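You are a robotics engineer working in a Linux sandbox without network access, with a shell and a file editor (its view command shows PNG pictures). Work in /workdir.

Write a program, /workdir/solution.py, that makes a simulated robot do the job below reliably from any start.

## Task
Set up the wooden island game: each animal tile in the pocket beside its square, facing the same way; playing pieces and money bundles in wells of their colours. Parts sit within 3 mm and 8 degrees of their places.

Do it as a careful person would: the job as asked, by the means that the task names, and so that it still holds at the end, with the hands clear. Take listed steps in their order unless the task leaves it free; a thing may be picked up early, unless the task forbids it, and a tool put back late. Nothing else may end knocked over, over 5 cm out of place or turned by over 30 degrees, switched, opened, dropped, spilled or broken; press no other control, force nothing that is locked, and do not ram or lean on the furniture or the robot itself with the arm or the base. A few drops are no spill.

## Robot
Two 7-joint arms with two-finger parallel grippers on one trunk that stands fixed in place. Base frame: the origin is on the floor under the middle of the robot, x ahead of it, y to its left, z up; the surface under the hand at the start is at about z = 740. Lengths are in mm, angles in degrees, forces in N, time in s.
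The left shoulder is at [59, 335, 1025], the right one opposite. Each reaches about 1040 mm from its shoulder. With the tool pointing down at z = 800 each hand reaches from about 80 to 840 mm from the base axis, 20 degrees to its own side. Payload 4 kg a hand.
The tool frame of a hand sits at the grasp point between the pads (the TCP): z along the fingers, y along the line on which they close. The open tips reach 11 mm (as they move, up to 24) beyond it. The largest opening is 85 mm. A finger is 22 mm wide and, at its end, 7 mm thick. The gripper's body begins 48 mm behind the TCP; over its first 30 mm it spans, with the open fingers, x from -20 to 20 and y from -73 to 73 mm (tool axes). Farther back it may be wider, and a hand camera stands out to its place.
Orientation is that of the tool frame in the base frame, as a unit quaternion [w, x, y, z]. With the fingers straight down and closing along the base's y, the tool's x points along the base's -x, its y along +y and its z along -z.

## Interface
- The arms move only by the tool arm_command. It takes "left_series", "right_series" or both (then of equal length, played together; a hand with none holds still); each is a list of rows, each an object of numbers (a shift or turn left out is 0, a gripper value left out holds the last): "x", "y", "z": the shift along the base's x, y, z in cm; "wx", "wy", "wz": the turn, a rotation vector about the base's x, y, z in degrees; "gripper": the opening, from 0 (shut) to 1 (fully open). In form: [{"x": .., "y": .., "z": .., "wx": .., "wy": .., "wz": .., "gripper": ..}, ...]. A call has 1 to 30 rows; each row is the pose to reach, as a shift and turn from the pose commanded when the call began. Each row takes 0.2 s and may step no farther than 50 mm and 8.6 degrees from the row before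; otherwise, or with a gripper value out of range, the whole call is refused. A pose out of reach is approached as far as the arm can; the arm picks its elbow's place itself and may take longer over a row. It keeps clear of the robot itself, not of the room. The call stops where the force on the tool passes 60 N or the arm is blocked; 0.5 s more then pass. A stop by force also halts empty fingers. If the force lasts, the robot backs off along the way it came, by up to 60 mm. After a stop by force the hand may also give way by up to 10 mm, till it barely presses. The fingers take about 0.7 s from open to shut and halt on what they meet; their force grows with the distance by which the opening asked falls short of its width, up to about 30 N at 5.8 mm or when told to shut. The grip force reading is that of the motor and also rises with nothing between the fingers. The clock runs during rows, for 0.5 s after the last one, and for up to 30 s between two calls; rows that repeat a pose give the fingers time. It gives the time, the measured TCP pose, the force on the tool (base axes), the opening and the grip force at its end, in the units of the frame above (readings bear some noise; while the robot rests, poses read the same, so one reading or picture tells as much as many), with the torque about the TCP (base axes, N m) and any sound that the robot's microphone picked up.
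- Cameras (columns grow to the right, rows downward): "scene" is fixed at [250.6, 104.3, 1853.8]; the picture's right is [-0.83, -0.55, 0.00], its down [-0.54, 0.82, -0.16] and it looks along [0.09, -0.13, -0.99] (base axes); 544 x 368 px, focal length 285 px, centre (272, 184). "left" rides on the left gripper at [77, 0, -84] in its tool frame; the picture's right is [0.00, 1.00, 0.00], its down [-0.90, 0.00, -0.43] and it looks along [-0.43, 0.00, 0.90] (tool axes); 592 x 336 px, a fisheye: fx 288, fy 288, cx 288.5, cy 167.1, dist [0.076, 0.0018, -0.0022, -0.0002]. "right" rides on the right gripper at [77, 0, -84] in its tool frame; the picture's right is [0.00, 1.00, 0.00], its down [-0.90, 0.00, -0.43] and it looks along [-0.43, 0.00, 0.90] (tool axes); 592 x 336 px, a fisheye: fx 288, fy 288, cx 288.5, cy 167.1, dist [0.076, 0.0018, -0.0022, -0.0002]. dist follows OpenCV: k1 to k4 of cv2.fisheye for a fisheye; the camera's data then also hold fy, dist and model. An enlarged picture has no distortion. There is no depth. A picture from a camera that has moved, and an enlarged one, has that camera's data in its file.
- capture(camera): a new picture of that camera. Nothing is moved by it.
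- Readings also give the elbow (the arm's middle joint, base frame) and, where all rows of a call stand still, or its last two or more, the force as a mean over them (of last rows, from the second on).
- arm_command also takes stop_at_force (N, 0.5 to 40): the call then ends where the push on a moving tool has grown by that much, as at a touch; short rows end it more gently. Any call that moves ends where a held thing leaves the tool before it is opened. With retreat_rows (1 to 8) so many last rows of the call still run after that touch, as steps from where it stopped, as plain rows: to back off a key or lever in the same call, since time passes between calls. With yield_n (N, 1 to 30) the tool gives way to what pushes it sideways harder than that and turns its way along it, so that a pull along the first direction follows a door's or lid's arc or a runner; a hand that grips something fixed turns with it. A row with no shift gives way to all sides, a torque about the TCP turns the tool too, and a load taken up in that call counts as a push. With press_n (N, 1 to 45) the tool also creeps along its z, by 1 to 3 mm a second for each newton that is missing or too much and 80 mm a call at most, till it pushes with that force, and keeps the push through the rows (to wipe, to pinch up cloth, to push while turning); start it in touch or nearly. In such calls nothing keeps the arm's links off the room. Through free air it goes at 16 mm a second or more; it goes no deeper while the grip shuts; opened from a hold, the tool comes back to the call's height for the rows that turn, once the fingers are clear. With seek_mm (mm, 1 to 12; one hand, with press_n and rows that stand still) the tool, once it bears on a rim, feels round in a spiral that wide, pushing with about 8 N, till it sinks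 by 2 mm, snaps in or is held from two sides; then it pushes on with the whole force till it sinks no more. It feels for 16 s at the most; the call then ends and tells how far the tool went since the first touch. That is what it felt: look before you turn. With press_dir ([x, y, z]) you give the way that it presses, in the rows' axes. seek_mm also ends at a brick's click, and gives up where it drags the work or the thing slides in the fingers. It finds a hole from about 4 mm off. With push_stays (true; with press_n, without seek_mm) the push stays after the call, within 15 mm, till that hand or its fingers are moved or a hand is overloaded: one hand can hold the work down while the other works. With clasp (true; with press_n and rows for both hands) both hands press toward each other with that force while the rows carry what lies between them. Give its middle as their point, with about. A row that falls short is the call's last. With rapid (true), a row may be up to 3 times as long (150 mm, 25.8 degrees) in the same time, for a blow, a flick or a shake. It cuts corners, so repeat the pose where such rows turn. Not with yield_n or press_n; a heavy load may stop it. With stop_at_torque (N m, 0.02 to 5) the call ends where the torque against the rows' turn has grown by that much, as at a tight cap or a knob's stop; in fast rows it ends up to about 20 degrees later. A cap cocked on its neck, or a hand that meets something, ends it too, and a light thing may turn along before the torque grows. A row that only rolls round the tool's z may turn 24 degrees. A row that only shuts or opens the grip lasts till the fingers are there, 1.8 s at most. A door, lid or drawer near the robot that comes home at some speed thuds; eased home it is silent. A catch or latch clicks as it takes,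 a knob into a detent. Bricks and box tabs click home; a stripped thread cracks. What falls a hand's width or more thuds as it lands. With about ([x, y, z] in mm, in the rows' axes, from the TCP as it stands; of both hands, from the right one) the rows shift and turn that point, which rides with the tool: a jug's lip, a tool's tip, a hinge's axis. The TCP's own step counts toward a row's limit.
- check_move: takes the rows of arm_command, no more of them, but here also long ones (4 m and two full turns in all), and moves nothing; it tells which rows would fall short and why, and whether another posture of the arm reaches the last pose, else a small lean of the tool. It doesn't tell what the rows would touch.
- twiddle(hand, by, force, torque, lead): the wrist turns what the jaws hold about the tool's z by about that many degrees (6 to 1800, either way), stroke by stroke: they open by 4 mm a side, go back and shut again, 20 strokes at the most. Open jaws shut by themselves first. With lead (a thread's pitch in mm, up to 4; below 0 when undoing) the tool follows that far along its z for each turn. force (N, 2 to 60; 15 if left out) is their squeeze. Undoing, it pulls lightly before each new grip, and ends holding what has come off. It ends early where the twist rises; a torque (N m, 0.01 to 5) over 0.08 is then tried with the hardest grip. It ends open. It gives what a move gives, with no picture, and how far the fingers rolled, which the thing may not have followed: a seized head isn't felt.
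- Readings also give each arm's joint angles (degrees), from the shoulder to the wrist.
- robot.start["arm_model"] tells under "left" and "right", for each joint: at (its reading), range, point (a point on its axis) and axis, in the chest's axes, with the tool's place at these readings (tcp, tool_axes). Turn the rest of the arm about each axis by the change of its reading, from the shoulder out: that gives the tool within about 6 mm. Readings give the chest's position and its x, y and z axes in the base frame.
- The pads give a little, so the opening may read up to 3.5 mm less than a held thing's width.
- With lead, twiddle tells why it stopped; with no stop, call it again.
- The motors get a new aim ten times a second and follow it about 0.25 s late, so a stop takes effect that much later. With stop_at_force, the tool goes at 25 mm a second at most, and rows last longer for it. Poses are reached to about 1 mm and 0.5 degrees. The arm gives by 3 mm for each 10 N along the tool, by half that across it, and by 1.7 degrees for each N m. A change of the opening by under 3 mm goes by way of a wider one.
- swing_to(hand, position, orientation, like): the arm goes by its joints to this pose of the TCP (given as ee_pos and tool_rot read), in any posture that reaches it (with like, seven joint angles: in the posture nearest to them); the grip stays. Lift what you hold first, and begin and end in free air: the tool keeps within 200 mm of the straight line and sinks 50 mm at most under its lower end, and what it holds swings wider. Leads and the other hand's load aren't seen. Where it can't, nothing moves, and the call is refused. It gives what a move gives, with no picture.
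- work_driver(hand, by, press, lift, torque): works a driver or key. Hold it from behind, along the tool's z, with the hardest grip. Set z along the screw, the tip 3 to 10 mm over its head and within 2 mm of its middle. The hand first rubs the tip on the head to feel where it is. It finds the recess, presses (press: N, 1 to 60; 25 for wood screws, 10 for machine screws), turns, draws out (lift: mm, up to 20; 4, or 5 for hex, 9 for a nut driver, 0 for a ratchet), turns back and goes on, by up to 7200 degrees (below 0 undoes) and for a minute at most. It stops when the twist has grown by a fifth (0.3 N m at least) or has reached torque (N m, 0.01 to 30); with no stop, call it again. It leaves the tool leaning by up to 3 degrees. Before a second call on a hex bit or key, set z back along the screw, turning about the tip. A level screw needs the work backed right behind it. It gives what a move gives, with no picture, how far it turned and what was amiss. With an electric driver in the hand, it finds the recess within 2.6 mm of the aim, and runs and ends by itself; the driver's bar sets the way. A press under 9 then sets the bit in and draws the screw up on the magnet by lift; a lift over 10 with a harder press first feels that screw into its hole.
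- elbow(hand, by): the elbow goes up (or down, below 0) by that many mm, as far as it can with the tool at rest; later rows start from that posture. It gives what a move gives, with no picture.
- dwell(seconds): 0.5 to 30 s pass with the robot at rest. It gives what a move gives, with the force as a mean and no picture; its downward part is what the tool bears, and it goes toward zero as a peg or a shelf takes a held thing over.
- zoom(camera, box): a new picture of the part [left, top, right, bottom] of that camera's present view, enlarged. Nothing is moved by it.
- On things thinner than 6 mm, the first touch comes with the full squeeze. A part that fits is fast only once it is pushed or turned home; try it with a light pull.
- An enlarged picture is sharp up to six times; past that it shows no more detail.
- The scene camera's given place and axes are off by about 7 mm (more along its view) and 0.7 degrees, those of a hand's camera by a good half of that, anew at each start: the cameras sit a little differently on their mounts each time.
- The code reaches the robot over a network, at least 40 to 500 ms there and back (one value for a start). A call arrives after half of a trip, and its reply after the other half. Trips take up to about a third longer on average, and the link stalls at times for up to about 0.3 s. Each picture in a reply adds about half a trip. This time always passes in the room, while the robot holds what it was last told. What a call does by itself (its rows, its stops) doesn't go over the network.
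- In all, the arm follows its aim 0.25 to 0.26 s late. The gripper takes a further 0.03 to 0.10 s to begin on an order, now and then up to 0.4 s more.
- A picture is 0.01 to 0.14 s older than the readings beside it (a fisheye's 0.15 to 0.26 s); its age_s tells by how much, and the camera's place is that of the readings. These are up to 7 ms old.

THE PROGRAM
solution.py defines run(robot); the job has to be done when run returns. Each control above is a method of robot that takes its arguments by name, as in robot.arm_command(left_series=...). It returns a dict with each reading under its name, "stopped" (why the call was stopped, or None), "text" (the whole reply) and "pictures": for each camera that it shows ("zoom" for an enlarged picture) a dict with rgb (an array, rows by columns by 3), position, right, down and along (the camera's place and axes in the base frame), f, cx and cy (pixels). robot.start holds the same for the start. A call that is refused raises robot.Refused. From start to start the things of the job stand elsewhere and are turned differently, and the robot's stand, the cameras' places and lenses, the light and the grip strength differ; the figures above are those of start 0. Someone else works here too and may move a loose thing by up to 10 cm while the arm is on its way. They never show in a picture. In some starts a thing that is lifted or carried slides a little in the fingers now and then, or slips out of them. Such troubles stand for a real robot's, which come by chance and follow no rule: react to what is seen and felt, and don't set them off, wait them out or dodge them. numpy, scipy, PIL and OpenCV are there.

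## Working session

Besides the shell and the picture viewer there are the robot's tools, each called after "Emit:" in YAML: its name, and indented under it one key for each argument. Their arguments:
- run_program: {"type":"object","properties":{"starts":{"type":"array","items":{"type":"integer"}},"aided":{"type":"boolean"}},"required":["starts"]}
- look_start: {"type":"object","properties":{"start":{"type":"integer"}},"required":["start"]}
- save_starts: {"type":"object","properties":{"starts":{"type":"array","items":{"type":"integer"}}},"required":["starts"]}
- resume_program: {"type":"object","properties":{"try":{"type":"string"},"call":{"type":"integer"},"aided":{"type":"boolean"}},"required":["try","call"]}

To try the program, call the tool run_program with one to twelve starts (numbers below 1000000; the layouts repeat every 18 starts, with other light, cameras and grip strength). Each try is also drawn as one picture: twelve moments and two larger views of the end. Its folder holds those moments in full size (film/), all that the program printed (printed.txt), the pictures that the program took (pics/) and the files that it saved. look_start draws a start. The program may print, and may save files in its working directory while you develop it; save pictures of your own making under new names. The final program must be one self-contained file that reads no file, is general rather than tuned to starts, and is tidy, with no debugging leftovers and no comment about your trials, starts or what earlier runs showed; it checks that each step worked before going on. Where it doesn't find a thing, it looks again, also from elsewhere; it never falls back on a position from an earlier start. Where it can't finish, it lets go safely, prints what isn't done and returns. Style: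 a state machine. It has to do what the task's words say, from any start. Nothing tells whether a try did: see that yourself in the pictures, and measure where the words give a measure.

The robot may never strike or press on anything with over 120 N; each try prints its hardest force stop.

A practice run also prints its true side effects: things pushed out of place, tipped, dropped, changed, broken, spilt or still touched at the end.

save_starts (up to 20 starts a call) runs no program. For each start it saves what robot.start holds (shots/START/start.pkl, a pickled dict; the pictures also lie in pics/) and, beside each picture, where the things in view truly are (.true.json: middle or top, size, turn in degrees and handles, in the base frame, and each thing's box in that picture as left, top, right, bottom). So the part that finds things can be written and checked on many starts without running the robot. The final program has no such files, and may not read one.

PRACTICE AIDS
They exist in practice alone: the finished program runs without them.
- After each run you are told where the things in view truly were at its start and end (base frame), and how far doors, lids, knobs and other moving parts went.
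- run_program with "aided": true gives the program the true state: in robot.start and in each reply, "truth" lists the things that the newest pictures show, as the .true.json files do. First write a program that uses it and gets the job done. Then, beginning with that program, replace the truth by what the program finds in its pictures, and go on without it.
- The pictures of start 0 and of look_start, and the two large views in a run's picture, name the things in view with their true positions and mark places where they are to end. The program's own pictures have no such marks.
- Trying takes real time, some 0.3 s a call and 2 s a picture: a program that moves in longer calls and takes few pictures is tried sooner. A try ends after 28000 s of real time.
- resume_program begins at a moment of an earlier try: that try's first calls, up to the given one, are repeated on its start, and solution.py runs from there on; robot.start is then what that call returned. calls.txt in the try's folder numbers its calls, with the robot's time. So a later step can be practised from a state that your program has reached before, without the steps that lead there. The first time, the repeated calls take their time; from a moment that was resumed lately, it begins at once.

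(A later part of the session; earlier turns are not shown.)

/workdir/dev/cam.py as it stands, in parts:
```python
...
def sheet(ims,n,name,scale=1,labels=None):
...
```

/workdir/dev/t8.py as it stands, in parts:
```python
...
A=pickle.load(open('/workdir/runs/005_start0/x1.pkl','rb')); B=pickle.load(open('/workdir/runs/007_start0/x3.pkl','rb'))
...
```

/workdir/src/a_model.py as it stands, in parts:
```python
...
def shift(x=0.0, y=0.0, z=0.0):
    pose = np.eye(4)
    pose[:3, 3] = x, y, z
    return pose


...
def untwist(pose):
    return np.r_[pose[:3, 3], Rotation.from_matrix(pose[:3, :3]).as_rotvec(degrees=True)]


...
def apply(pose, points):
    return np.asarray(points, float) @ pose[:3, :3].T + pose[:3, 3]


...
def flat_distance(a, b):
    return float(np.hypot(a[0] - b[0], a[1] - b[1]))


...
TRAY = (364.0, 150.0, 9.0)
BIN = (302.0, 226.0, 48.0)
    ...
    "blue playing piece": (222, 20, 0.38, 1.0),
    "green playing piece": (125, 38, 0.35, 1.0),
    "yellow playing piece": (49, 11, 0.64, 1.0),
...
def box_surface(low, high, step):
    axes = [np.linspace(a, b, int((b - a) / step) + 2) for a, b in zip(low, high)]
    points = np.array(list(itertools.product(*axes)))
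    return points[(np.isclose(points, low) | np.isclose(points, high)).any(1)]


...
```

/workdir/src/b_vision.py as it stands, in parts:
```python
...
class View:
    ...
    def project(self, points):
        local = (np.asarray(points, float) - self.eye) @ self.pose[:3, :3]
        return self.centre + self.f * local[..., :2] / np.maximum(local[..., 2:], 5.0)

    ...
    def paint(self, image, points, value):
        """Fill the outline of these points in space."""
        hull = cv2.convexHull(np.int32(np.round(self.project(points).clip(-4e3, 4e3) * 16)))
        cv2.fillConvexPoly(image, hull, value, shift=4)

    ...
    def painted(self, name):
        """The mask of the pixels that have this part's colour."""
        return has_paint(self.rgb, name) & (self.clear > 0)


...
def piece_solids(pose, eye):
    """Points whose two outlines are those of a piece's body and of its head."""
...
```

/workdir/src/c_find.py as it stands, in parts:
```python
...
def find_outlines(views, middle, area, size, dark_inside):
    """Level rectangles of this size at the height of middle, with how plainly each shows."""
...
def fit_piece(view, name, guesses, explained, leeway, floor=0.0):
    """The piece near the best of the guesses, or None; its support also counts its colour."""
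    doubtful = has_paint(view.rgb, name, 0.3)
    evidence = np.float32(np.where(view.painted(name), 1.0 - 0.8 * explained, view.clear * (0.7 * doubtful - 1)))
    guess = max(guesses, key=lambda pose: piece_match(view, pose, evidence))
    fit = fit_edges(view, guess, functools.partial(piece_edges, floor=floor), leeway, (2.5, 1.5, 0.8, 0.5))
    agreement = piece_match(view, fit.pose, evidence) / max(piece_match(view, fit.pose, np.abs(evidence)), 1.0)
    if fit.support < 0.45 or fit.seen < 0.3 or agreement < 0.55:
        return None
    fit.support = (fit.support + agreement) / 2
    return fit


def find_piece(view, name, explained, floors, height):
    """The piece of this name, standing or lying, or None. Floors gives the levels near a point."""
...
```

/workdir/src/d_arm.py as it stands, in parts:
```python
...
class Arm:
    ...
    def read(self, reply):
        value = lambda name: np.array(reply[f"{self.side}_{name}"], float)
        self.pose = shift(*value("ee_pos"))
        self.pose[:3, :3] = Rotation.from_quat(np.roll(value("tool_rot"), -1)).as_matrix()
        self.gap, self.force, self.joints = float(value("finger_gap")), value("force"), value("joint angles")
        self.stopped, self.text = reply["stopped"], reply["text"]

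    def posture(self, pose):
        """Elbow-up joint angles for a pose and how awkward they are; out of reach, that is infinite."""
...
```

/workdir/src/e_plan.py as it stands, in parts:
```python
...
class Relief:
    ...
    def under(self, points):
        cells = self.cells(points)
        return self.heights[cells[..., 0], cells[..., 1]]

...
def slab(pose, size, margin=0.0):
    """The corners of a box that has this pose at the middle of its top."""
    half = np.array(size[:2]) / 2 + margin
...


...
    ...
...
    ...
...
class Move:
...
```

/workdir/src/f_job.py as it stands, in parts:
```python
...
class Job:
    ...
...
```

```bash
    return apply(pose, box_corners((*-half, -size[2]), (*half, 0.0)))


class Table:
    """What is known about the board, the trays, the bins and the parts."""

    def __init__(self, board, views):
        self.board, self.level = board, board[2, 3] - BOARD[2]
        self.emblems = read_squares(views, board)
        self.print = np.exp(mosaic(views, board, BOARD[:2], 1.0)[0]) - 6
        self.parts = {}
        self.trays, self.bins = (
            [pose for score, pose in find_outlines(views, shift(540, 0, self.level + size[2]), (860, 1500), outline, dark)
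             if score > 0.62 and flat_distance(pose[:3, 3], board[:3, 3]) > BOARD[1] / 2]
            for size, outline, dark in ((TRAY, np.subtract(TRAY, 8), True), (BIN, BIN, False)))
        self.ground = self.map_ground()

    def map_ground(self):
        ground = Relief(np.full(Relief.SHAPE, self.level, np.float32))
        ground.add(slab(self.board, BOARD))
        for pose in self.trays:
            ground.add(slab(pose, TRAY))
        for pose in self.bins:
            ground.add(slab(pose, BIN, 3))
            ground.add(slab(raised(pose, HEAP), BIN, -25))
        return ground

    def seat(self, name):
        return self.board @ seat_on_board(name)

    def floors(self, point, reach):
        """The levels that a part can rest on within reach of a point."""
        levels = self.ground.under(point[:2] + np.vstack([[0, 0], reach * ring(12)]))
        return sorted({float(level) for level in levels if level < self.level + BIN[2] / 2})

    def relief(self, but=None):
        """The height map with all known parts but one."""
        relief = Relief(self.ground.heights.copy())
        for name, pose in self.parts.items():
            if name != but and kind_of(name) == "piece":
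                for solid in solids_of(name, pose):
                    relief.add(solid)
            elif name != but:
                for cell in itertools.product((-1, 0, 1), repeat=2):
                    relief.add(apply(pose, corners_of(name) * [1 / 3, 1 / 3, 1] + size_of(name) / 3 * [*cell, 0]))
        return relief

    def solids(self, but=None, margin=1.0):
        return [solid for name, pose in self.parts.items() if name != but for solid in solids_of(name, pose, margin)]

    def explained(self, view, name, others):
        """The mask of what may have this part's colour and is known to be something else."""
        plane = np.array([[1, 0, (1 - BOARD[0]) / 2], [0, 1, (1 - BOARD[1]) / 2], [0, 0, 0], [0, 0, 1]])[:, [1, 0, 2]]
        camera = np.array([[view.f, 0, view.centre[0], 0], [0, view.f, view.centre[1], 0], [0, 0, 1, 0]])
        printed = cv2.dilate(np.uint8(has_paint(self.print, name, 0.2)), np.ones((5, 5)))
        mask = cv2.warpPerspective(printed, camera @ inverse(view.pose) @ self.board @ plane, view.clear.shape[::-1])
        for pose in self.bins:
            view.paint(mask, slab(pose, BIN, 2), 1)
        for other, pose in others.items():
            if other != name and kind_of(other) != "piece":
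                view.paint(mask, apply(pose, corners_of(other, 1.0)), 1)
        return mask > 0

    def find(self, view, names=PLACES):
        """The fits of those parts that this view shows, wherever they are."""
        found = find_tiles(view, self.emblems, self.board, self.level + 19)
        for name in sorted((name for name in names if kind_of(name) != "tile"), key=kind_of):
            explained = self.explained(view, name, {other: fit.pose for other, fit in found.items()})
            if kind_of(name) == "bundle":
                fit = find_bundle(view, name, explained, self.level + 22)
            else:
                fit = find_piece(view, name, explained, self.floors, self.level + 20)
            if fit:
                found[name] = fit
        return found

    def track(self, view, name, guess, floor=0.0):
        """The fit of a part that is thought to be near a pose, or None."""
        if kind_of(name) == "tile":
            fit = fit_tile(view, guess, self.emblems[name], (9, 9, 9, 15, 15, 15))
            return fit if fit and label_seen(view, fit.pose) @ self.emblems[name] > 0.6 else None
        if kind_of(name) == "bundle":
            return fit_bundle(view, name, [guess], (2.5, 2.5, 2.5, 4, 4, 4))
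        guesses = [guess @ twist([x, y, 0, *lean, 0]) for x in (-2, 0, 2) for y in (-2, 0, 2)
                   for lean in np.vstack([[0, 0], 11 * ring(8)])]
        return fit_piece(view, name, guesses, self.explained(view, name, {}), (3, 3, 3, 8, 8, 0), floor)

    def seated(self, view, name):
        """Whether this view shows the part lying flat in its recess."""
        seat = self.seat(name)
        fit = fit_board(view.without(self.solids(name) + solids_of(name, seat, 3.0)), self.board)
        seat = fit.pose @ seat_on_board(name) if fit else seat
        if kind_of(name) == "piece":
            fit = fit_piece(view, name, [seat], self.explained(view, name, {}), (3, 3, 0.05, 0.05, 0.05, 0),
                            self.board[2, 3] + 1)
        else:
            fit = self.track(view, name, seat)
        if not fit:
            return False
        error = untwist(inverse(seat) @ fit.pose)
        return bool(np.hypot(*error[:2]) < 1.7 and abs(error[2]) < 1.4 and np.abs(error[3:]).max() < 2.5)


# ---------------------------------------------------------------------------------- planning

@dataclass
class Grip:
    """The tool's pose in a part's frame, the part's width between the pads, and a cost."""
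    tool: np.ndarray
    width: float
    cost: float


@dataclass
class Move:
    """One part's way from where it lies to a goal: its seat, or a spot to be gripped anew."""
    arm: Arm
    grip: Grip
    gap: float
    cost: float
    goal: np.ndarray = None
    final: bool = True


def grip_at(name, heading, pitch, corner, low, cost):
    """The grip whose lowest fingertip corner is at corner along the heading, low over the part's base."""
    size = size_of(name)
    width = size[0 if heading % 180 else 1]
    tool = (turn(z=heading) @ shift(corner, 0, low - size[2] / 2) @ hand_pose(0, pitch)
            @ shift(11 if pitch >= 0 else -11, 0, -tip_reach(width - 1)))
    return Grip(tool, width, cost)


def is_lying(name, pose):
    return kind_of(name) == "piece" and abs(pose[2, 2]) < 0.7


def grips_on(name, pose):
    """The ways to hold a part that has this pose."""
    if is_lying(name, pose):
        return [grip_at(name, bearing(-pose[2, :2]), 65, -1.8, 1.5, 0.0)]
    piece, grips = kind_of(name) == "piece", []
    for heading, (pitch, corner, cost) in itertools.product(
            range(0, 360, 30 if piece else 90),
            ((0, -11, 0), (15, -7, 0.8), (-15, 7, 1.6), (30, -3, 2.2), (-30, 3, 4.0), (45, 0, 5.0))):
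        room = 0.0 if piece else size_of(name)[1 if heading % 180 else 0] / 2 - 11
        for slide, low in itertools.product({0.0, -room, room}, (4.3,) if piece else (4.5, 7.5)):
            grips.append(grip_at(name, heading, pitch, corner + slide, low, cost + abs(slide) / 9 + 2.5 * (low > 5)))
    return grips


def approach_of(tool):
    """The most upward way along which the open fingers clear what lies between them."""
    return unit(UP - tool[2, 1] * tool[:3, 1])


class Planner:
    """Chooses the arm, the grip and, if need be, a spot on the way for one part."""

    def __init__(self, table, arms, name, doubts):
        self.table, self.arms, self.name, self.doubts = table, arms, name, doubts
        self.relief = table.relief(but=name)
        self.tight, self.roomy = self.relief.widened(1), self.relief.widened(5)

    def room_cost(self, tool, width, gap):
        """The cost of the hand's nearness to things at this pose and on the way in."""
        points = hand_points(round(gap))
        way_in = [shift(*back * approach_of(tool)) @ tool for back in (0, 12, 30)]
        if (self.tight.clearance(tool, hand_points(round(width))) < 0.1
                or min(self.tight.clearance(pose, points) for pose in way_in) < 0.1):
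            return np.inf
        return 1.5 * (self.roomy.clearance(tool, points) < 0.1)

    def picks(self, pose, limit=np.inf):
        """The possible ways to take the part from a pose, the cheapest first."""
        moves = []
        for grip in grips_on(self.name, pose):
            if grip.cost > limit:
                continue
            tool = pose @ grip.tool
            gaps = [min(grip.width + 2 * margin, FULL_GAP) for margin in (6.5, 3.5)]
            cost, gap = min((self.room_cost(tool, grip.width, gap) + 0.7 * rank, gap) for rank, gap in enumerate(gaps))
            for arm in self.arms if cost < np.inf else ():
                doubt = sum(weight for other, failed, weight in self.doubts
                            if other is arm and angle_between(failed[:3, 0], tool[:3, 0]) < 10)
                moves.append(Move(arm, grip, gap, grip.cost + cost + doubt + arm.posture(tool)[1]))
        return sorted((move for move in moves if move.cost < np.inf), key=lambda move: move.cost)

    def put(self, pick, pose, goal):
        """The pick completed to a move that ends at the goal, or None."""
        start, options = pose @ pick.grip.tool, []
        for yaw in range(0, 360, 30) if kind_of(self.name) == "piece" else (0,):
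            end = goal @ turn(z=yaw) @ pick.grip.tool
            cost = self.room_cost(end, pick.grip.width, pick.grip.width + 2 * LET_GO)
            if cost < np.inf:
                cost += pick.arm.posture(end)[1] + abs(wrap(heading_of(end) - heading_of(start))) / 300
                options.append((cost, yaw, end))
        for cost, yaw, end in sorted(option for option in options if option[0] < np.inf):
            if pick.arm.spin(raised(start, 40), raised(end, 40)) is not None:
                return replace(pick, cost=pick.cost + cost, goal=goal @ turn(z=yaw))
        return None

    def direct(self, pose, limit=np.inf):
        """The cheapest move from a pose into the seat, or None."""
        best = None
        for pick in () if is_lying(self.name, pose) else self.picks(pose, limit):
            if pick.cost > (best.cost if best else limit):
                break
            move = self.put(pick, pose, self.table.seat(self.name))
            if move and move.cost < (best.cost if best else limit):
                best = move
        return best

    def spots(self):
        """Free, level places between the board, trays and bins; the middle ones first."""
        table = self.table
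        rim = [slab(table.board, BOARD)] + [slab(pose, TRAY) for pose in table.trays] + [slab(pose, BIN) for pose in table.bins]
        outline = cv2.convexHull(np.float32(np.vstack(rim)[:, :2]))
        around = np.vstack([radius * ring(24) for radius in np.arange(4, size_of(self.name)[0] / 2 + 26, 7)])
        spots = []
        for spot in itertools.product(range(260, 800, 25), range(-500, 501, 25)):
            heights = self.relief.under(spot + around)
            if np.ptp(heights) < 1 and heights[0] < table.level + TRAY[2] + 1 and cv2.pointPolygonTest(outline, spot, True) > 30:
                spots.append(shift(*spot, heights[0] + size_of(self.name)[2] / 2))
        spots.sort(key=lambda spot: flat_distance(spot[:3, 3], (420, 0)))
        return [spot for index, spot in enumerate(spots)
                if all(flat_distance(spot[:3, 3], other[:3, 3]) > 30 for other in spots[:index])][:40]

    def relay(self, pose, limit):
        """The cheapest move to a spot from which the part can go into its seat, or None."""
        picks, options = self.picks(pose), []
        yaws = (0,) if kind_of(self.name) == "piece" else range(0, 360, 90)
        for spot, yaw in itertools.product(self.spots(), yaws):
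            goal = spot @ turn(z=yaw)
            first = next(filter(None, (self.put(pick, pose, goal) for pick in picks[:8] if pick.cost < limit)), None)
            second = first and self.direct(goal, min(limit - first.cost, 6.0))
            if second:
                limit = first.cost + second.cost
                options.append(replace(first, cost=limit, final=False))
                if len(options) > 2 or limit < picks[0].cost + 2.5:
                    break
        return options[-1] if options else None

    def plan(self):
        pose = self.table.parts[self.name]
        move = self.direct(pose)
        if move and move.cost < 6:
            return move
        return self.relay(pose, move.cost - 3 if move else np.inf) or move


E
python3 - <<'E'
s=open('/workdir/src/a_model.py').read()
s=s.replace('from dataclasses import dataclass, field','from dataclasses import dataclass, replace')
s=s.replace('RECESS = 4.0','HEAP = 40.0  # how far what is in a bin may stand over its rim\nRECESS = 4.0')
open('/workdir/src/a_model.py','w').write(s)
s=open('/workdir/src/d_arm.py').read()
s=s.replace('FULL_GAP = 85.0','FULL_GAP = 85.0\nLET_GO = 3.0  # how far each finger opens to let a part go')
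open('/workdir/src/d_arm.py','w').write(s)
E
cat > src/f_job.py <<'E'
# ---------------------------------------------------------------------------------- the job

class GiveUp(Exception):
    """The job cannot go on."""


class Job:
    """The state machine: each state does one step, checks it and returns the next state."""
    TRIES = 7

    def __init__(self, robot):
        self.robot = robot
        self.arms = [Arm(robot, "right"), Arm(robot, "left")]
        self.arm = self.table = self.name = self.move = self.held = None
        self.views, self.parked, self.done = [], set(), set()
        self.tries = dict.fromkeys(PLACES, 0)
        self.doubts = {name: [] for name in PLACES}
        self.searches = self.reviews = 0

    def run(self):
        state = self.survey
        try:
            while state:
                state = state()
        except (GiveUp, self.robot.Refused) as trouble:
            print("Stopped:", trouble)
        self.finish()

    # Getting about

    @property
    def level(self):
        return self.table.level if self.table else TABLE_GUESS

    def rise(self, arm):
        return arm.aim[2, 3] > self.level + 150 or arm.move(arm.above(arm.aim, self.level + 160))

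    def park(self, arm):
        if arm not in self.parked and self.rise(arm):
            side = -arm.mirror[1]
            if any(arm.swing(shift(x, 520 * side, self.level + 280) @ hand_pose(30 * side)) for x in (350, 420)):
                self.parked.add(arm)
        return arm in self.parked

    def way_to(self, arm, end, margin):
        """Rows up, across and down to a pose, no higher than is needed; None if out of reach."""
        start, points = arm.aim, hand_points(round(arm.gap))
        spin = arm.spin(raised(start, 30), raised(end, 30))
        if spin is None:
            return None
        if self.held is not None:
            points = np.vstack([points, apply(self.held, box_surface(*corners_of(self.name)[[0, -1]], 8.0))])
        relief = self.table.relief(but=self.name if self.held is not None else None).widened(10)
        z = margin + max(pose[2, 3] - relief.clearance(pose, points) for pose in [start] + steps(start, end, 12, spin))
        up, over = arm.above(start, z), arm.above(end, z)
        return steps(start, up, 25) + [up] + steps(up, over, 45, spin) + [over] + steps(over, end, 20) + [end]

    def go(self, arm, pose):
        """Bring an empty hand to a pose, with the other one out of the way; tells whether it got there."""
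        if not all(self.park(other) for other in self.arms if other is not arm):
            return False
        self.arm = arm
        self.parked.discard(arm)
        joints, strain = arm.posture(pose)
        if strain == np.inf:
            return False
        if self.table and np.abs(joints - arm.joints).max() < 30:
            way = self.way_to(arm, pose, 12)
            if way and arm.follow(way, FULL_GAP):
                return True
        high = arm.above(pose, self.level + 160)
        return (self.rise(arm) and arm.swing(high)
                and (np.allclose(high, pose) and arm.gap > 80 or arm.move(pose, FULL_GAP, rest=1)))

    def look_at(self, arm, point, distance, headings=(0,), pitches=(25, 12, 40, 0), radius=None):
        """A view of a point from the first of the viewpoints that the arm gets to, or None."""
        for pose in arm.viewpoints(point, distance, headings, pitches)[:3]:
            if self.go(arm, pose):
                return arm.look(point if radius else None, radius)
        return None

    def nearest_arm(self, point):
        return min(self.arms, key=lambda arm: flat_distance(arm.shoulder, point) - 120 * (arm is self.arm))

    def take_in(self, view, names=PLACES):
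        """Note where this view shows parts; gives their fits."""
        found = {name: fit for name, fit in self.table.find(view, names).items() if name not in self.done}
        self.table.parts.update({name: fit.pose for name, fit in found.items()})
        return found

    # The states

    def survey(self):
        """Photograph the whole table from above."""
        for arm in self.arms:
            side = -arm.mirror[1]
            for x, y in ((330, 450), (650, 450), (650, 150), (330, 150)):
                view = self.look_at(arm, (x, y * side, self.level), 410, pitches=(25, 12, 40) if x > 400 else (12, 0))
                if view:
                    self.views.append((arm, view))
        return self.calibrate

    def calibrate(self):
        """Find the board, and on its print the cameras' places and colour casts."""
        views = [view for _, view in self.views]
        score, board = spot_board(views, shift(500, 0, self.level + BOARD[2]), (1000, 1300), range(-180, 180, 4))
        if score < 0.15:
            self.searches += 1
            if self.searches > 2:
                raise GiveUp("the board was not found")
            return self.survey
        boards = []
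        for arm in self.arms[::-1]:
            side, sightings = -arm.mirror[1], []
            for heading, pitch, distance in ((-95, 10, 250), (-20, 42, 270), (50, 8, 230), (0, 20, 300), (-60, 30, 300)):
                view = self.look_at(arm, board[:3, 3] + [0, 40 * side, 0], distance,
                                    [(heading + more) * side for more in (0, -15, 15)], (pitch, pitch + 8), 260)
                fit = view and fit_board(view, spot_board([view], board, (640, 640), (-3, 0, 3))[1], loose=True)
                if fit:
                    sightings.append((view, fit))
                    self.views.append((arm, view))
                if len(sightings) >= 3:
                    arm.mount, found, error = calibrate(sightings)
                    if error < 0.6:
                        break
            else:
                raise GiveUp(f"the {arm.side} camera could not be calibrated on the board")
            arm.white = white_of(sightings, found)
            boards.append(found)
        for arm, view in self.views:
            view.correct(arm.mount, arm.white)
        self.table = Table(between(*boards, 0.5), [view for _, view in self.views])
        return self.take_stock

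    def take_stock(self):
        """Find the parts in the pictures taken so far."""
        best = {}
        for _, view in self.views:
            for name, fit in self.table.find(view).items():
                merit = fit.support * fit.seen * view.scale_at(fit.pose[:3, 3]) ** 0.2
                if merit > best.get(name, 0.0):
                    best[name], self.table.parts[name] = merit, fit.pose
        self.views.clear()
        return self.choose

    def choose(self):
        """Take the next part: tiles, then pieces, then bundles, the nearest first."""
        waiting = [name for name in PLACES if name not in self.done and self.tries[name] < self.TRIES]
        if not waiting:
            return self.review
        rank = lambda name: (list(SIZE).index(kind_of(name)) + max(self.tries[name] - 3, 0), name in self.table.parts,
                             flat_distance(self.table.parts.get(name, shift())[:3, 3], self.arm.pose[:3, 3]))
        self.name = min(waiting, key=rank)
        self.tries[self.name] += 1
        return self.approach if self.name in self.table.parts else self.search

    def search(self):
        """Look over the table for a part that is missing, from new viewpoints each time."""
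        self.searches += 1
        last = self.arm.pose[:3, 3]
        offset = 60 * ring(5)[2 * self.searches % 5]
        points = [np.r_[np.add((x, y), offset), self.level] for x in (330, 530, 740) for y in (-450, -225, 0, 225, 450)]
        for point in sorted(points, key=lambda point: flat_distance(point, last)):
            headings = np.roll([0, 50, -50], self.searches)
            view = self.look_at(self.nearest_arm(point), point, 330, headings)
            if view and self.name in self.take_in(view):
                return self.approach
        self.tries[self.name] += 1
        return self.choose

    def approach(self):
        """Hover over the part, look closely, and settle on the move."""
        for _ in range(4):
            pose = self.table.parts[self.name]
            move = Planner(self.table, self.arms, self.name, self.doubts[self.name]).plan()
            if not move:
                self.tries[self.name] = max(self.tries[self.name], 4)
                return self.find_again
            tool = pose @ move.grip.tool
            hover = raised(tool, 55)
            hover = move.arm.above(hover, hover[2, 3] + 14 - self.table.relief().widened(8).clearance(hover, hand_points(85)))
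            if not self.go(move.arm, hover):
                self.doubts[self.name].append((move.arm, tool, 10.0))
                continue
            view = move.arm.look(pose[:3, 3], 95)
            if self.in_seat(view):
                return self.choose
            if self.name not in self.take_in(view):
                fit = self.table.track(view, self.name, pose)
                if not fit:
                    return self.find_again
                self.table.parts[self.name] = fit.pose
            self.move = Planner(self.table, [move.arm], self.name, self.doubts[self.name]).plan()
            if self.move:
                tool = self.table.parts[self.name] @ self.move.grip.tool
                if flat_distance(tool[:3, 3], hover[:3, 3]) < 45 and angle_between(tool[:3, 0], hover[:3, 0]) < 35:
                    return self.grip
        return self.choose

    def in_seat(self, view):
        """Whether the view shows the part in its seat; if so, it is done."""
        seat = self.table.seat(self.name)
        if flat_distance(self.table.parts[self.name][:3, 3], seat[:3, 3]) < 15 and self.table.seated(view, self.name):
            self.table.parts[self.name] = seat
            self.done.add(self.name)
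        return self.name in self.done

    def find_again(self):
        """Look around the place where the part was last known."""
        last = self.table.parts.pop(self.name)
        point = np.r_[last[:2, 3], self.level + 15]
        for distance, headings in ((240, (0, 40, -40)), (300, (70, -70, 110, -110))):
            view = self.look_at(self.nearest_arm(point), point, distance, headings, radius=0.65 * distance)
            if view and self.name in self.take_in(view):
                return self.choose
        return self.search

    def grip(self):
        """Go down around the part, close on it and check its width."""
        arm, move, pose = self.move.arm, self.move, self.table.parts[self.name]
        tool = pose @ move.grip.tool
        ready, hover = shift(*(size_of(self.name)[2] + 6) * approach_of(tool)) @ tool, arm.aim
        if arm.move(ready, move.gap, 20, rest=3) and arm.move(arm.allowing(tool), length=4, rest=1, stop_at_force=4):
            if abs(arm.pose[2, 3] - tool[2, 3]) > 1.0:
                arm.move(arm.allowing(tool), rest=1, stop_at_force=4)
            arm.set_gap(move.grip.width - 9)
            if self.holding():
                self.held = inverse(arm.pose) @ pose
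                self.held[1, 3] = 0.0
                return self.carry
            arm.set_gap(move.gap)
        self.doubts[self.name].append((arm, tool, 1.5))
        arm.follow(steps(arm.aim, ready) + steps(ready, hover))
        return self.choose

    def holding(self):
        return -4.5 < self.arm.gap - self.move.grip.width < 2.5

    def carry(self):
        """Bring the part to just over its goal."""
        arm = self.arm
        end = raised(self.move.goal @ inverse(self.held), 20)
        way = self.way_to(arm, end, 14)
        if way and arm.can_follow(way):
            arm.follow(way)
        elif self.rise(arm) and arm.swing(arm.above(end, self.level + 160)):
            arm.move(end, length=25, rest=1)
        self.table.parts[self.name] = arm.pose @ self.held
        if not self.holding():
            return self.recover
        return self.align

    def align(self):
        """Measure the part in the fingers against the board, and set it just over its goal."""
        arm, table = self.arm, self.table
        view = arm.look((arm.pose @ self.held)[:3, 3], 85)
        if not self.holding():
            return self.recover
        fit = table.track(view, self.name, arm.pose @ self.held)
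        if fit:
            self.held = inverse(arm.pose) @ fit.pose
        pose, goal = arm.pose @ self.held, self.move.goal
        if self.move.final:
            board = fit_board(view.without(table.solids(self.name) + solids_of(self.name, pose, 2.0)), table.board)
            goal = (board.pose if board else table.board) @ seat_on_board(self.name)
        if kind_of(self.name) == "piece":
            goal = goal @ turn(z=untwist(inverse(goal) @ pose)[5])
        self.move.goal = goal
        return self.insert if self.move.final else self.set_down

    def insert(self):
        """Lower the part into its recess; where it meets the rim, feel for the way in."""
        arm = self.arm
        end = self.move.goal @ inverse(self.held)
        arm.swing(raised(end, RECESS + 2.5), keep_posture=True)
        arm.move(raised(end, -1), length=1.0, stop_at_force=3)
        if arm.pose[2, 3] - end[2, 3] > RECESS - 1.8:
            arm.follow([arm.aim] * 2, press_n=8, press_dir=[0, 0, -1], seek_mm=3)
        return self.release

    def set_down(self):
        """Lower the part until it rests on the spot."""
        arm = self.arm
        end = self.move.goal @ inverse(self.held)
        if arm.move(raised(end, 8), rest=1):
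            arm.move(arm.allowing(raised(end, -4)), length=1.0, stop_at_force=2.5)
        self.tries[self.name] -= 1
        return self.release

    def release(self):
        """Let go, draw back and see how the part lies."""
        arm = self.arm
        self.table.parts[self.name], self.held = arm.pose @ self.held, None
        arm.set_gap(self.move.grip.width + 2 * LET_GO)
        clear = raised(arm.aim, size_of(self.name)[2] + 8)
        arm.move(clear, length=10)
        if self.move.final:
            arm.move(raised(clear, 18), FULL_GAP, 6)
            self.in_seat(arm.look(self.table.seat(self.name)[:3, 3], 80))
        return self.choose

    def recover(self):
        """The part has left the fingers: open them and look where it went."""
        self.held = None
        self.arm.move(raised(self.arm.aim, 30))
        self.arm.set_gap(FULL_GAP)
        return self.find_again

    def review(self):
        """Look at all the parts in their seats once more."""
        return None

    def finish(self):
        """Let go of what is held, take the hands clear and tell what is left undone."""
        for arm in self.arms:
            self.park(arm)
        for name in PLACES:
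            if name not in self.done:
                print(f"Not done: the {name} is not in its place.")


def run(robot):
    Job(robot).run()
E
python3 - <<'E'
s=open('/workdir/src/b_vision.py').read()
a=s.index('def spot_board'); b=s.index('    drawing = detail(')
s=s[:a]+'''def mosaic(views, middle, size, scale):
    """The views blended on the level of this pose, and the mask of what they cover."""
    shape = np.int32(np.array(size) * scale)
    total, weights = 0.0, 1e-6
    for view in views:
        weight = view.patch(middle, size, shape, cv2.distanceTransform(np.uint8(view.clear), cv2.DIST_L2, 3))
        total = total + view.patch(middle, size, shape) * weight[..., None] ** 2
        weights = weights + weight[..., None] ** 2
    return np.float32(total / weights), weights[..., 0] > 9


def spot_board(views, middle, size, yaws):
    """The best match of the board's print within an area, and how good it is."""
    scale = 0.25
    log, seen = mosaic(views, middle, size, scale)
    shape = np.array(seen.shape)
    area = detail(log, 4) * cv2.erode(np.uint8(seen), np.ones((9, 9)))[..., None]
'''+s[b:]
open('/workdir/src/b_vision.py','w').write(s)
s=open('/workdir/src/c_find.py').read()
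a=s.index('def mosaic'); b=s.index('def find_outlines')
s=s[:a]+s[b:]
open('/workdir/src/c_find.py','w').write(s)
E
cat > dev/shim.py <<'E'


# ======== development shim (never in the final file)
import pickle as _pk, time as _tm, traceback as _tb
np.set_printoptions(precision=2, suppress=True, linewidth=200)
_L = dict(views=[], t=0.0, truth={}, job=None, t0=_tm.time(), n=0)
def _p(*a): print('%6.1f' % _L['t'], *a)
class _Robot:
    def __init__(s, r): s.r = r; s.start = r.start; s.Refused = r.Refused; s._truth(r.start)
    def _truth(s, rep):
        t = rep.get('truth')
        if t:
            if isinstance(t, dict): t = t.get('things', [x for v in t.values() if isinstance(v, list) for x in v])
            for x in t:
                if isinstance(x, dict) and 'name' in x: _L['truth'][x['name']] = x
    def __getattr__(s, k):
        def f(**kw):
            _L['n'] += 1
            try: rep = getattr(s.r, k)(**kw)
            except s.Refused as e:
                _p('   REFUSED', k, e); raise
            _L['t'] = rep.get('time', _L['t']); s._truth(rep)
            if k == 'check_move' and 'short' in rep['text']: _p('   CHECK', rep['text'][:300])
            if rep.get('stopped'): _p('   stop #%d' % _L['n'], k, rep['stopped'][:200])
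            extra = [l for l in rep['text'].split('\n') if not l.startswith(('time', 'left', 'right', 'chest', 'stopped'))] if k in ('arm_command', 'swing_to', 'dwell') else []
            if extra: _p('   text', extra)
            return rep
        return f
def _pose(P): return '(%.1f %.1f %.1f yaw %.1f tilt %.1f)' % (*P[:3, 3], bearing(P[:3, 0]), angle_between(P[:3, 2], UP))
def _wrap(cls, name, after=None, before=None):
    old = getattr(cls, name)
    def f(self, *a, **k):
        if before: before(self, *a, **k)
        r = old(self, *a, **k)
        if after: after(r, self, *a, **k)
        return r
    f.__name__ = name
    setattr(cls, name, f)
for _n in [n for n in vars(Job) if n in 'survey calibrate take_stock search approach find_again grip carry align insert set_down release recover review finish inspect find_board nudge'.split()]:
    _wrap(Job, _n, before=lambda j, n=_n: _p(n.upper(), j.name, 'try', j.tries.get(j.name), '#%d' % _L['n'], 'real %.0f' % (_tm.time() - _L['t0'])))
def _look(v, arm, *a, **k):
    j = _L['job']; v.index = len(_L['views'])
    _L['views'].append(dict(side=arm.side, jpg=cv2.imencode('.png', v.raw)[1], given=v.given, f=v.f, centre=v.centre, tool=v.tool, gap=v.gap,
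                            name=j.name, held=j.held, parts=dict(j.table.parts) if j.table else {}, truth=dict(_L['truth']), done=set(j.done)))
    _p('   view', v.index, arm.side, 'f %.0f' % v.f, 'j', arm.joints)
_wrap(Arm, 'look', after=_look)
def _err(n, P):
    t = _L['truth'].get(n)
    return '' if not t else 'err %s' % (P[:3, 3] - t['centre'])
_wrap(Table, 'find', after=lambda r, *a, **k: [_p('   found', n, _pose(f.pose), '%.2f %.2f' % (f.support, f.seen), _err(n, f.pose)) for n, f in r.items()])
_wrap(Table, 'track', after=lambda f, t, v, n, g, *a, **k: _p('   track', n, f and (_pose(f.pose), untwist(inverse(g) @ f.pose), '%.2f %.2f' % (f.support, f.seen), _err(n, f.pose))))
_wrap(Table, 'seated', after=lambda r, t, v, n, *a, **k: _p('   SEATED' if r else '   NOT SEATED', n, _err(n, t.seat(n))))
_wrap(Table, '__init__', after=lambda r, t, *a: _p('   board', _pose(t.board), 'trays', [_pose(p) for p in t.trays], 'bins', [_pose(p) for p in t.bins], len(t.emblems), [(untwist(a.mount), a.white) for a in _L['job'].arms]))
def _plan(m, pl):
    _p('   plan', m and (m.arm.side, 'head %.0f pitch %.0f' % (heading_of(m.grip.tool), np.degrees(np.arcsin(m.grip.tool[2, 0]))), m.grip.tool[:3, 3], 'w', float(m.grip.width), 'gap', float(m.gap), 'cost %.1f' % m.cost, 'final' if m.final else 'RELAY ' + _pose(m.goal)), '%.1fs' % (_tm.time() - pl.t0))
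_wrap(Planner, 'plan', before=lambda pl: setattr(pl, 't0', _tm.time()), after=_plan)
_wrap(Arm, 'follow', after=lambda r, arm, poses, gap=None, **k: _p('   rows', len(poses), r, k or '', 'off', arm.pose[:3, 3] - poses[-1][:3, 3], 'gap', arm.gap, 'F', arm.force))
_wrap(Arm, 'swing', after=lambda r, arm, pose, *a, **k: _p('   swing', r, arm.side, pose[:3, 3], 'off', arm.pose[:3, 3] - pose[:3, 3]))
_fb = fit_board
def fit_board(view, guess, loose=False):
    f = _fb(view, guess, loose); _p('   boardfit', f and (untwist(inverse(guess) @ f.pose), '%.2f' % f.support, len(f.matches[0]))); return f
_cal = calibrate
def calibrate(s):
    r = _cal(s); _p('   cal', untwist(r[0]), _pose(r[1]), r[2]); return r
def run(robot):
    j = _L['job'] = Job(_Robot(robot))
    try: j.run()
    except Exception: print(_tb.format_exc())
    t = j.table
    _pk.dump(dict(views=_L['views'], cal={a.side: (a.mount, a.white) for a in j.arms}, table=t and {k: v for k, v in vars(t).items() if k != 'ground'}), open('log.pkl', 'wb'))
    _p('END done', len(j.done), 'tries', {k: v for k, v in j.tries.items() if v != 1}, 'real %.0f' % (_tm.time() - _L['t0']))
E
cat > mk.sh <<'E'
#!/bin/sh
# usage: mk.sh [extra dev files]
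cd /workdir; cat src/a_model.py src/b_vision.py src/c_find.py src/d_arm.py src/e_plan.py src/f_job.py "$@" > solution.py; python3 -c "import solution"; rm -rf __pycache__
E
chmod +x mk.sh; ./mk.sh dev/shim.py
cat > dev/t8.py <<'E'
import sys,time; sys.path.insert(0,'/workdir/dev')
from cam import *
exec(''.join(open('/workdir/src/'+n).read() for n in ('a_model.py','b_vision.py','c_find.py','d_arm.py','e_plan.py','f_job.py')))
np.set_printoptions(precision=2,suppress=True,linewidth=160)
def toolpose(st,h):
    q=st[h+'_tool_rot']; T=shift(*st[h+'_ee_pos']); T[:3,:3]=Rotation.from_quat([q[1],q[2],q[3],q[0]]).as_matrix(); return T
A=pickle.load(open('/workdir/runs/005_start0/x1.pkl','rb')); B=pickle.load(open('/workdir/runs/007_start0/x3.pkl','rb'))
M,b,em=pickle.load(open('cal1.pkl','rb'))
mk=lambda l,raw=False: View(l['pic'],toolpose(l['st'],l['hand']),l['st'][l['hand']+'_finger_gap'],*((np.eye(4),np.ones(3)) if raw else M[l['hand']]))
t=time.time(); s,p=spot_board([mk(l,True) for l in B[4:12]],shift(500,0,756),(1000,1300),range(-180,180,4)); print(s,untwist(p),time.time()-t)
V=[mk(l) for l in B[4:12]+A[:4]]
t=time.time();T=Table(b,V); print([untwist(p) for p in T.trays+T.bins],time.time()-t)
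print([(round(s,2),untwist(p)) for s,p in find_outlines(V,shift(540,0,788),(860,1500),BIN,False)])
for v in V:
    t=time.time(); f=T.find(v); print('%.1f'%(time.time()-t),[(n,round(x.support,2)) for n,x in f.items()]); T.parts.update({n:x.pose for n,x in f.items()})
class R: start=start(0)
arms=[Arm(R,'right'),Arm(R,'left')]
for n in T.parts:
    t=time.time(); m=Planner(T,arms,n,[]).plan(); print(n,m and (m.arm.side,round(heading_of(m.grip.tool)),round(np.degrees(np.arcsin(m.grip.tool[2,0]))),m.grip.tool[:3,3],m.gap,round(m.cost,2),m.final),'%.1f'%(time.time()-t))
E
cd dev; python3 t8.py
```

```text
0.4146537780761719 [464.  22. 756.   0.   0.   0.] 1.9745774269104004
[array([ 464.  , -292.  ,  748.56,    0.  ,    0.  ,    0.  ]), array([464.  , 332.  , 748.56,   0.  ,   0.  ,   0.  ]), array([ 696.  , -488.  ,  787.56,    0.  ,    0.  ,    0.  ]), array([696.  , 528.  , 787.56,   0.  ,   0.  ,   0.  ]), array([501.31, 339.39, 787.56,   0.  ,   0.  ,  26.  ])] 8.586608409881592
[(1.0, array([ 696., -488.,  788.,    0.,    0.,    0.])), (0.99, array([696., 528., 788.,   0.,   0.,   0.])), (0.89, array([472., 114., 788.,   0.,   0.,   0.])), (0.77, array([ 459.16, -170.55,  788.  ,    0.  ,    0.  ,  -10.  ])), (0.73, array([501.31, 339.39, 788.  ,   0.  ,   0.  ,  26.  ]))]
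3.1 [('red beetle tile', np.float64(0.98)), ('black hen tile', np.float64(0.99)), ('yellow fish tile', np.float64(0.99)), ('grey heron tile', np.float64(0.96)), ('green turtle tile', np.float64(0.97)), ('green money bundle', np.float64(1.0))]
4.2 [('green money bundle', np.float64(1.0)), ('purple money bundle', np.float64(1.0))]
3.0 [('yellow fish tile', np.float64(0.99)), ('green turtle tile', np.float64(0.97)), ('grey heron tile', np.float64(0.96)), ('purple squid tile', np.float64(0.96)), ('green money bundle', np.float64(0.99))]
5.1 [('green money bundle', np.float64(1.0)), ('purple money bundle', np.float64(1.0)), ('blue money bundle', np.float64(1.0)), ('red playing piece', np.float64(0.72))]
3.3 [('pink moth tile', np.float64(0.97)), ('brown snail tile', np.float64(0.99)), ('beige crab tile', np.float64(0.99)), ('orange carp tile', np.float64(0.98)), ('blue whale tile', np.float64(0.96)), ('teal starfish tile', np.float64(0.98))]
1.8 [('yellow playing piece', np.float64(0.67))]
1.9 [('beige crab tile', np.float64(0.98)), ('orange carp tile', np.float64(0.98)), ('blue whale tile', np.float64(0.96))]
3.4 [('blue money bundle', np.float64(0.99)), ('yellow playing piece', np.float64(0.7)), ('red playing piece', np.float64(0.66))]
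1.9 []
2.1 []
2.0 [('blue money bundle', np.float64(0.96))]
1.8 [('blue money bundle', np.float64(0.98))]
red beetle tile ('right', 270, 0, array([ 0.  ,  0.  , 18.34]), np.float64(67.0), 0.53, True) 0.6
black hen tile None 8.0
yellow fish tile ('right', 180, 0, array([ 0.  , -0.  , 20.69]), np.float64(53.0), 0.32, True) 0.8
grey heron tile ('left', 270, 0, array([ 0.  ,  0.  , 18.34]), np.float64(67.0), 0.3, True) 0.9
green turtle tile ('left', 270, 0, array([ 0.  ,  0.  , 18.34]), np.float64(67.0), 0.01, True) 0.9
green money bundle ('right', 90, 0, array([-0.  ,  0.  , 12.18]), np.float64(85.0), 0.43, True) 0.7
purple money bundle ('right', 0, 0, array([ 0.  ,  0.  , 19.55]), np.float64(49.0), 0.49, True) 0.5
purple squid tile ('right', 90, 0, array([-0.  ,  0.  , 18.34]), np.float64(67.0), 0.02, True) 0.9
blue money bundle ('left', 270, 0, array([ 0.  ,  0.  , 12.18]), np.float64(85.0), 0.37, True) 0.7
red playing piece ('right', 120, 0, array([-0.  , -0.  ,  7.89]), np.float64(31.0), 0.0, True) 0.5
pink moth tile None 0.5
brown snail tile None 0.5
beige crab tile None 0.5
orange carp tile None 0.3
blue whale tile ('right', 0, 0, array([ 0.  ,  0.  , 20.69]), np.float64(53.0), 0.02, True) 0.3
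teal starfish tile ('left', 180, 0, array([ 0.  , -0.  , 20.69]), np.float64(53.0), 0.56, True) 0.4
yellow playing piece ('left', 30, 0, array([-0.  ,  0.  ,  7.89]), np.float64(31.0), 0.54, True) 0.7
```

```bash
cd /workdir; python3 - <<'E'
s=open('/workdir/src/e_plan.py').read()
a=s.index('        self.parts = {}\n'); b=s.index('    def map_ground')
s=s[:a]+'''        self.parts, self.trays, self.bins = {}, [], []
        self.ground = self.map_ground()
        for found, size, outline, dark in ((self.trays, TRAY, np.subtract(TRAY, 8), True), (self.bins, BIN, BIN, False)):
            inside = box_surface(*slab(shift(), size, -25)[[0, -1]], 20.0)
            for score, pose in find_outlines(views, shift(540, 0, self.level + size[2]), (860, 1500), outline, dark):
                if score > (0.6 if dark else 0.75) and self.ground.under(apply(pose, inside)).max() < self.level + 1:
                    found.append(pose)
                    self.ground = self.map_ground()

'''+s[b:]
s=s.replace('''moves.append(Move(arm, grip, gap, grip.cost + cost + doubt + arm.posture(tool)[1]))''','''reach = flat_distance(arm.shoulder, tool[:3, 3]) / 500
                moves.append(Move(arm, grip, gap, grip.cost + cost + doubt + reach + arm.posture(tool)[1]))''')
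s=s.replace('move.cost < 6:','move.cost < 7:').replace('min(limit - first.cost, 6.0)','min(limit - first.cost, 7.0)')
open('/workdir/src/e_plan.py','w').write(s)
s=open('dev/t8.py').read()
open('dev/t9.py','w').write(s[:s.index('t=time.time(); s,p')]+'''
V=[mk(l) for l in B[4:12]+A[:4]]; T=Table(b,V); print([untwist(p) for p in T.trays+T.bins])
n='green playing piece'; ims=[]
_f=fit_edges
def fit_edges(*a):
    f=_f(*a); print(untwist(f.pose),f.support,f.seen); return f
for v in (V[3],V[7]):
    P=shift(725,-16,760.5); c=np.int32(v.project(P[:3,3])); w=np.s_[c[1]-25:c[1]+25,c[0]-25:c[0]+25]
    hsv=cv2.cvtColor(v.rgb,cv2.COLOR_RGB2HSV); mk_=np.zeros(v.clear.shape,np.uint8)
    for s in piece_solids(P,v.eye): v.paint(mk_,s,1)
    print(np.percentile(hsv[mk_>0],[3,25,50,75,97],axis=0))
    f=find_piece(v,n,T.explained(v,n,{}),T.floors,760); print(f and f.support)
    ims+=[cv2.resize(x,None,fx=8,fy=8,interpolation=0) for x in (np.uint8(v.rgb[w]),np.uint8(v.painted(n)[w])*255,np.uint8(T.explained(v,n,{})[w])*255)]
sheet(ims,3,'/tmp/a.png')
''')
E
cd dev; python3 t9.py
```

```text
[array([ 464.  , -292.  ,  748.56,    0.  ,    0.  ,    0.  ]), array([464.  , 332.  , 748.56,   0.  ,   0.  ,   0.  ]), array([ 696.  , -488.  ,  787.56,    0.  ,    0.  ,    0.  ]), array([696.  , 528.  , 787.56,   0.  ,   0.  ,   0.  ])]
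[[ 41.36   0.31  42.89]
 [ 69.16   0.42  54.53]
 [ 89.06   0.5   77.6 ]
 [108.14   0.53 104.43]
 [128.73   0.58 130.92]]
[725.12 -17.23 760.06   0.    -0.    -0.  ] 0.6761904761904762 1.0
[731.35  -6.74 748.04 -45.43  81.12  45.62] 0.3798449612403101 1.0
None
[[ 39.89   0.34  41.95]
 [ 75.51   0.42  54.32]
 [101.38   0.49  65.05]
 [113.97   0.51  86.77]
 [129.95   0.55 105.82]]
[725.68 -17.3  760.06  -0.    -0.     0.  ] 0.8173913043478261 1.0
[728.82 -25.93 748.04  54.81  77.51 -54.77] 0.3153846153846154 1.0
None
```

View /tmp/a.png

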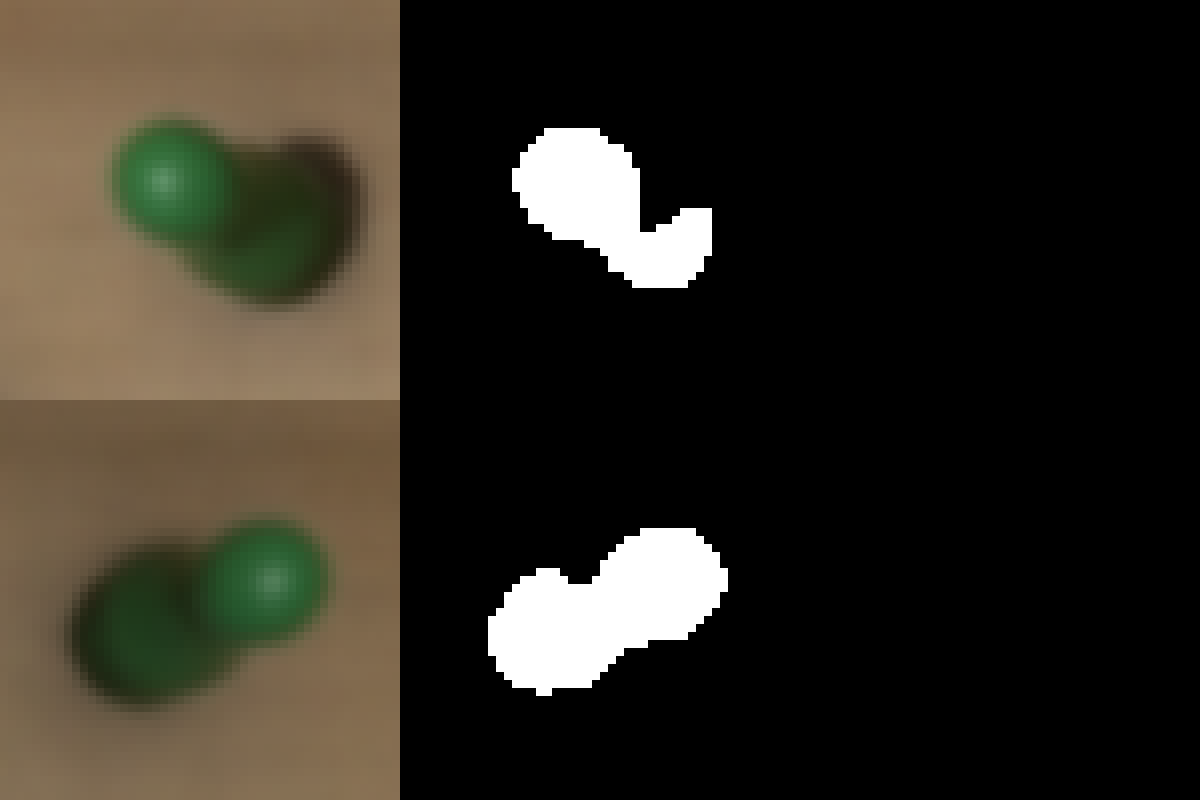

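```bash
cd /workdir; sed -i 's/(125, 38, 0.35, 1.0)/(112, 50, 0.33, 1.0)/' src/a_model.py; sed -i 's/agreement < 0.55/agreement < 0.45/' src/c_find.py; cd dev; python3 t9.py | tail -8; cd ..; ./mk.sh dev/shim.py
```

```text
[[ 39.89   0.34  41.95]
 [ 75.51   0.42  54.32]
 [101.38   0.49  65.05]
 [113.97   0.51  86.77]
 [129.95   0.55 105.82]]
[725.67 -17.28 760.06  -0.    -0.     0.  ] 0.8260869565217391 1.0
[728.78 -25.98 748.05  55.18  77.25 -55.16] 0.3333333333333333 1.0
0.8134993635500294
```

Emit:
run_program:
  starts: [0]
  aided: true

```text
start 0: the program ran to its end; ended at 3119 s after 1345 calls; force stops 0; side effects: none; picture: runs/009_start0/film.png
truly, at the start (base frame, mm): pink moth tile middle [483.0, 451.0, 746.0], turned -25.0 degrees; purple squid tile middle [475.0, -253.0, 755.0], turned -88.0 degrees; blue whale tile middle [315.0, 293.0, 755.0], turned -92.0 degrees; green turtle tile middle [395.0, -253.0, 755.0], turned -87.0 degrees; orange carp tile middle [382.0, 296.0, 755.0], turned -90.0 degrees; grey heron tile middle [315.0, -253.0, 755.0], turned -89.0 degrees; yellow fish tile middle [516.0, -328.0, 755.0], turned -178.0 degrees; teal starfish tile middle [326.0, 406.0, 755.0], turned 24.0 degrees; red beetle tile middle [459.0, -422.0, 746.0], turned -69.0 degrees; beige crab tile middle [475.0, 293.0, 755.0], turned -93.0 degrees; brown snail tile middle [404.0, 436.0, 746.0], turned 81.0 degrees; black hen tile middle [348.0, -428.0, 746.0], turned 23.0 degrees; red playing piece middle [703.0, -104.0, 760.0], turned 54.0 degrees; yellow playing piece middle [750.0, 255.0, 760.0], turned 97.0 degrees; green playing piece middle [725.0, -16.0, 760.0], turned -7.0 degrees; blue playing piece middle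 [592.0, 289.0, 769.0], turned 7.0 degrees
truly, at the end (base frame, mm): pink moth tile middle [340.0, 197.0, 758.0], turned -90.0 degrees; purple squid tile middle [339.0, 135.0, 758.0], turned -90.0 degrees; blue whale tile middle [339.0, 73.0, 758.0], turned -90.0 degrees; green turtle tile middle [338.0, 10.0, 758.0], turned -90.0 degrees; orange carp tile middle [338.0, -52.0, 758.0], turned -90.0 degrees; grey heron tile middle [462.0, -167.0, 758.0], turned 0.0 degrees; yellow fish tile middle [587.0, -161.0, 758.0], turned 90.0 degrees; teal starfish tile middle [588.0, -99.0, 758.0], turned 89.0 degrees; red beetle tile middle [588.0, -36.0, 758.0], turned 90.0 degrees; beige crab tile middle [588.0, 25.0, 758.0], turned 90.0 degrees; brown snail tile middle [588.0, 87.0, 758.0], turned 90.0 degrees; black hen tile middle [465.0, 203.0, 758.0], turned 179.0 degrees; red playing piece middle [398.0, -126.0, 764.0], turned 95.0 degrees; yellow playing piece middle [377.0, -166.0, 772.0], turned 99.0 degrees; green playing piece middle [333.0, -121.0, 772.0], turned -14.0 degrees; blue playing piece middle [333.0, -166.0, 772.0], turned 15.0 degrees
.1 ]
3077.8    found red beetle tile (589.3 -35.8 760.9 yaw 179.5 tilt 0.4) 0.98 1.00 err [1.29 0.15 2.91]
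3083.2    swing True left [ 350.    520.   1019.29] off [-0.6  -0.1  -0.09]
3086.5    swing True right [ 282.33 -210.3   962.  ] off [-0.13  0.   -0.4 ]
3087.6    view 291 right f 417 j [ -5.9  -9.5 -22.5 132.7 -13.9  46.6  42.1]
3087.6    found orange carp tile (337.8 -52.6 759.0 yaw -0.3 tilt 0.4) 0.96 1.00 err [-0.21 -0.61  0.96]
3087.6    found grey heron tile (461.8 -167.5 759.0 yaw 89.7 tilt 0.3) 0.97 1.00 err [-0.16 -0.46  1.  ]
3087.6    found blue playing piece (335.0 -164.8 775.8 yaw -0.0 tilt 0.0) 0.74 1.00 err [2.   1.2  3.79]
3087.6    found yellow playing piece (560.2 -152.4 763.8 yaw -139.0 tilt 89.9) 0.69 0.32 err [183.24  13.64  -8.21]
3092.1    rows 9 True  off [-0.01 -1.54 -0.2 ] gap 84.9 F [-0.1  0.1 -0.2]
3093.3    view 292 right f 417 j [-13.7   9.2 -10.7 120.4 -29.8  39.   74.7]
3093.3    found yellow fish tile (586.9 -161.3 759.4 yaw 179.8 tilt 0.6) 0.99 1.00 err [-0.14 -0.32  1.42]
3093.3    found grey heron tile (462.6 -168.3 758.6 yaw 89.7 tilt 0.1) 0.97 1.00 err [ 0.58 -1.27  0.61]
3093.3    found red beetle tile (587.6 -37.8 758.9 yaw 179.6 tilt 0.7) 0.99 1.00 err [-0.44 -1.77  0.9 ]
3097.7    swing True right [ 659.81 -249.06  960.6 ] off [ 0.69 -0.44  0.4 ]
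3098.8    view 293 right f 417 j [-13.9  35.2 -19.6  81.1  -9.9  49.1  54.6]
3098.8    found yellow fish tile (588.1 -161.8 758.9 yaw 179.7 tilt 0.6) 0.99 1.00 err [ 1.08 -0.81  0.9 ]
3102.8    swing True right [ 282.33 -435.3   962.  ] off [-0.23 -0.3   0.4 ]
3103.8    view 294 right f 417 j [-39.3  -2.6   1.6 127.7 -14.6  56.1  99.1]
3107.6    rows 9 True  off [ 0.69 -0.54 -2.4 ] gap 84.9 F [-0.7  1.2 -0.3]
3108.7    view 295 right f 417 j [-39.1  19.1  -0.2 106.7 -30.1  57.7 106. ]
3112.4    swing True right [ 659.81 -474.06  960.6 ] off [ 0.49  0.26 -0.3 ]
3113.5    view 296 right f 417 j [-34.1  42.1 -17.4  67.9 -13.5  64.1  77.2]
3113.5 REVIEW pink money bundle try 7 #1344 real 4377
3113.5 FINISH pink money bundle try 7 #1344 real 4377
3119.2    swing True right [ 350.   -520.   1019.29] off [0.5  0.2  0.11]
Not done: the red playing piece is not in its place.
Not done: the green money bundle is not in its place.
Not done: the pink money bundle is not in its place.
3119.2 END done 17 tries {'pink moth tile': 6, 'teal starfish tile': 7, 'beige crab tile': 4, 'brown snail tile': 6, 'red playing piece': 7, 'green money bundle': 7, 'pink money bundle': 7} real 4384
```

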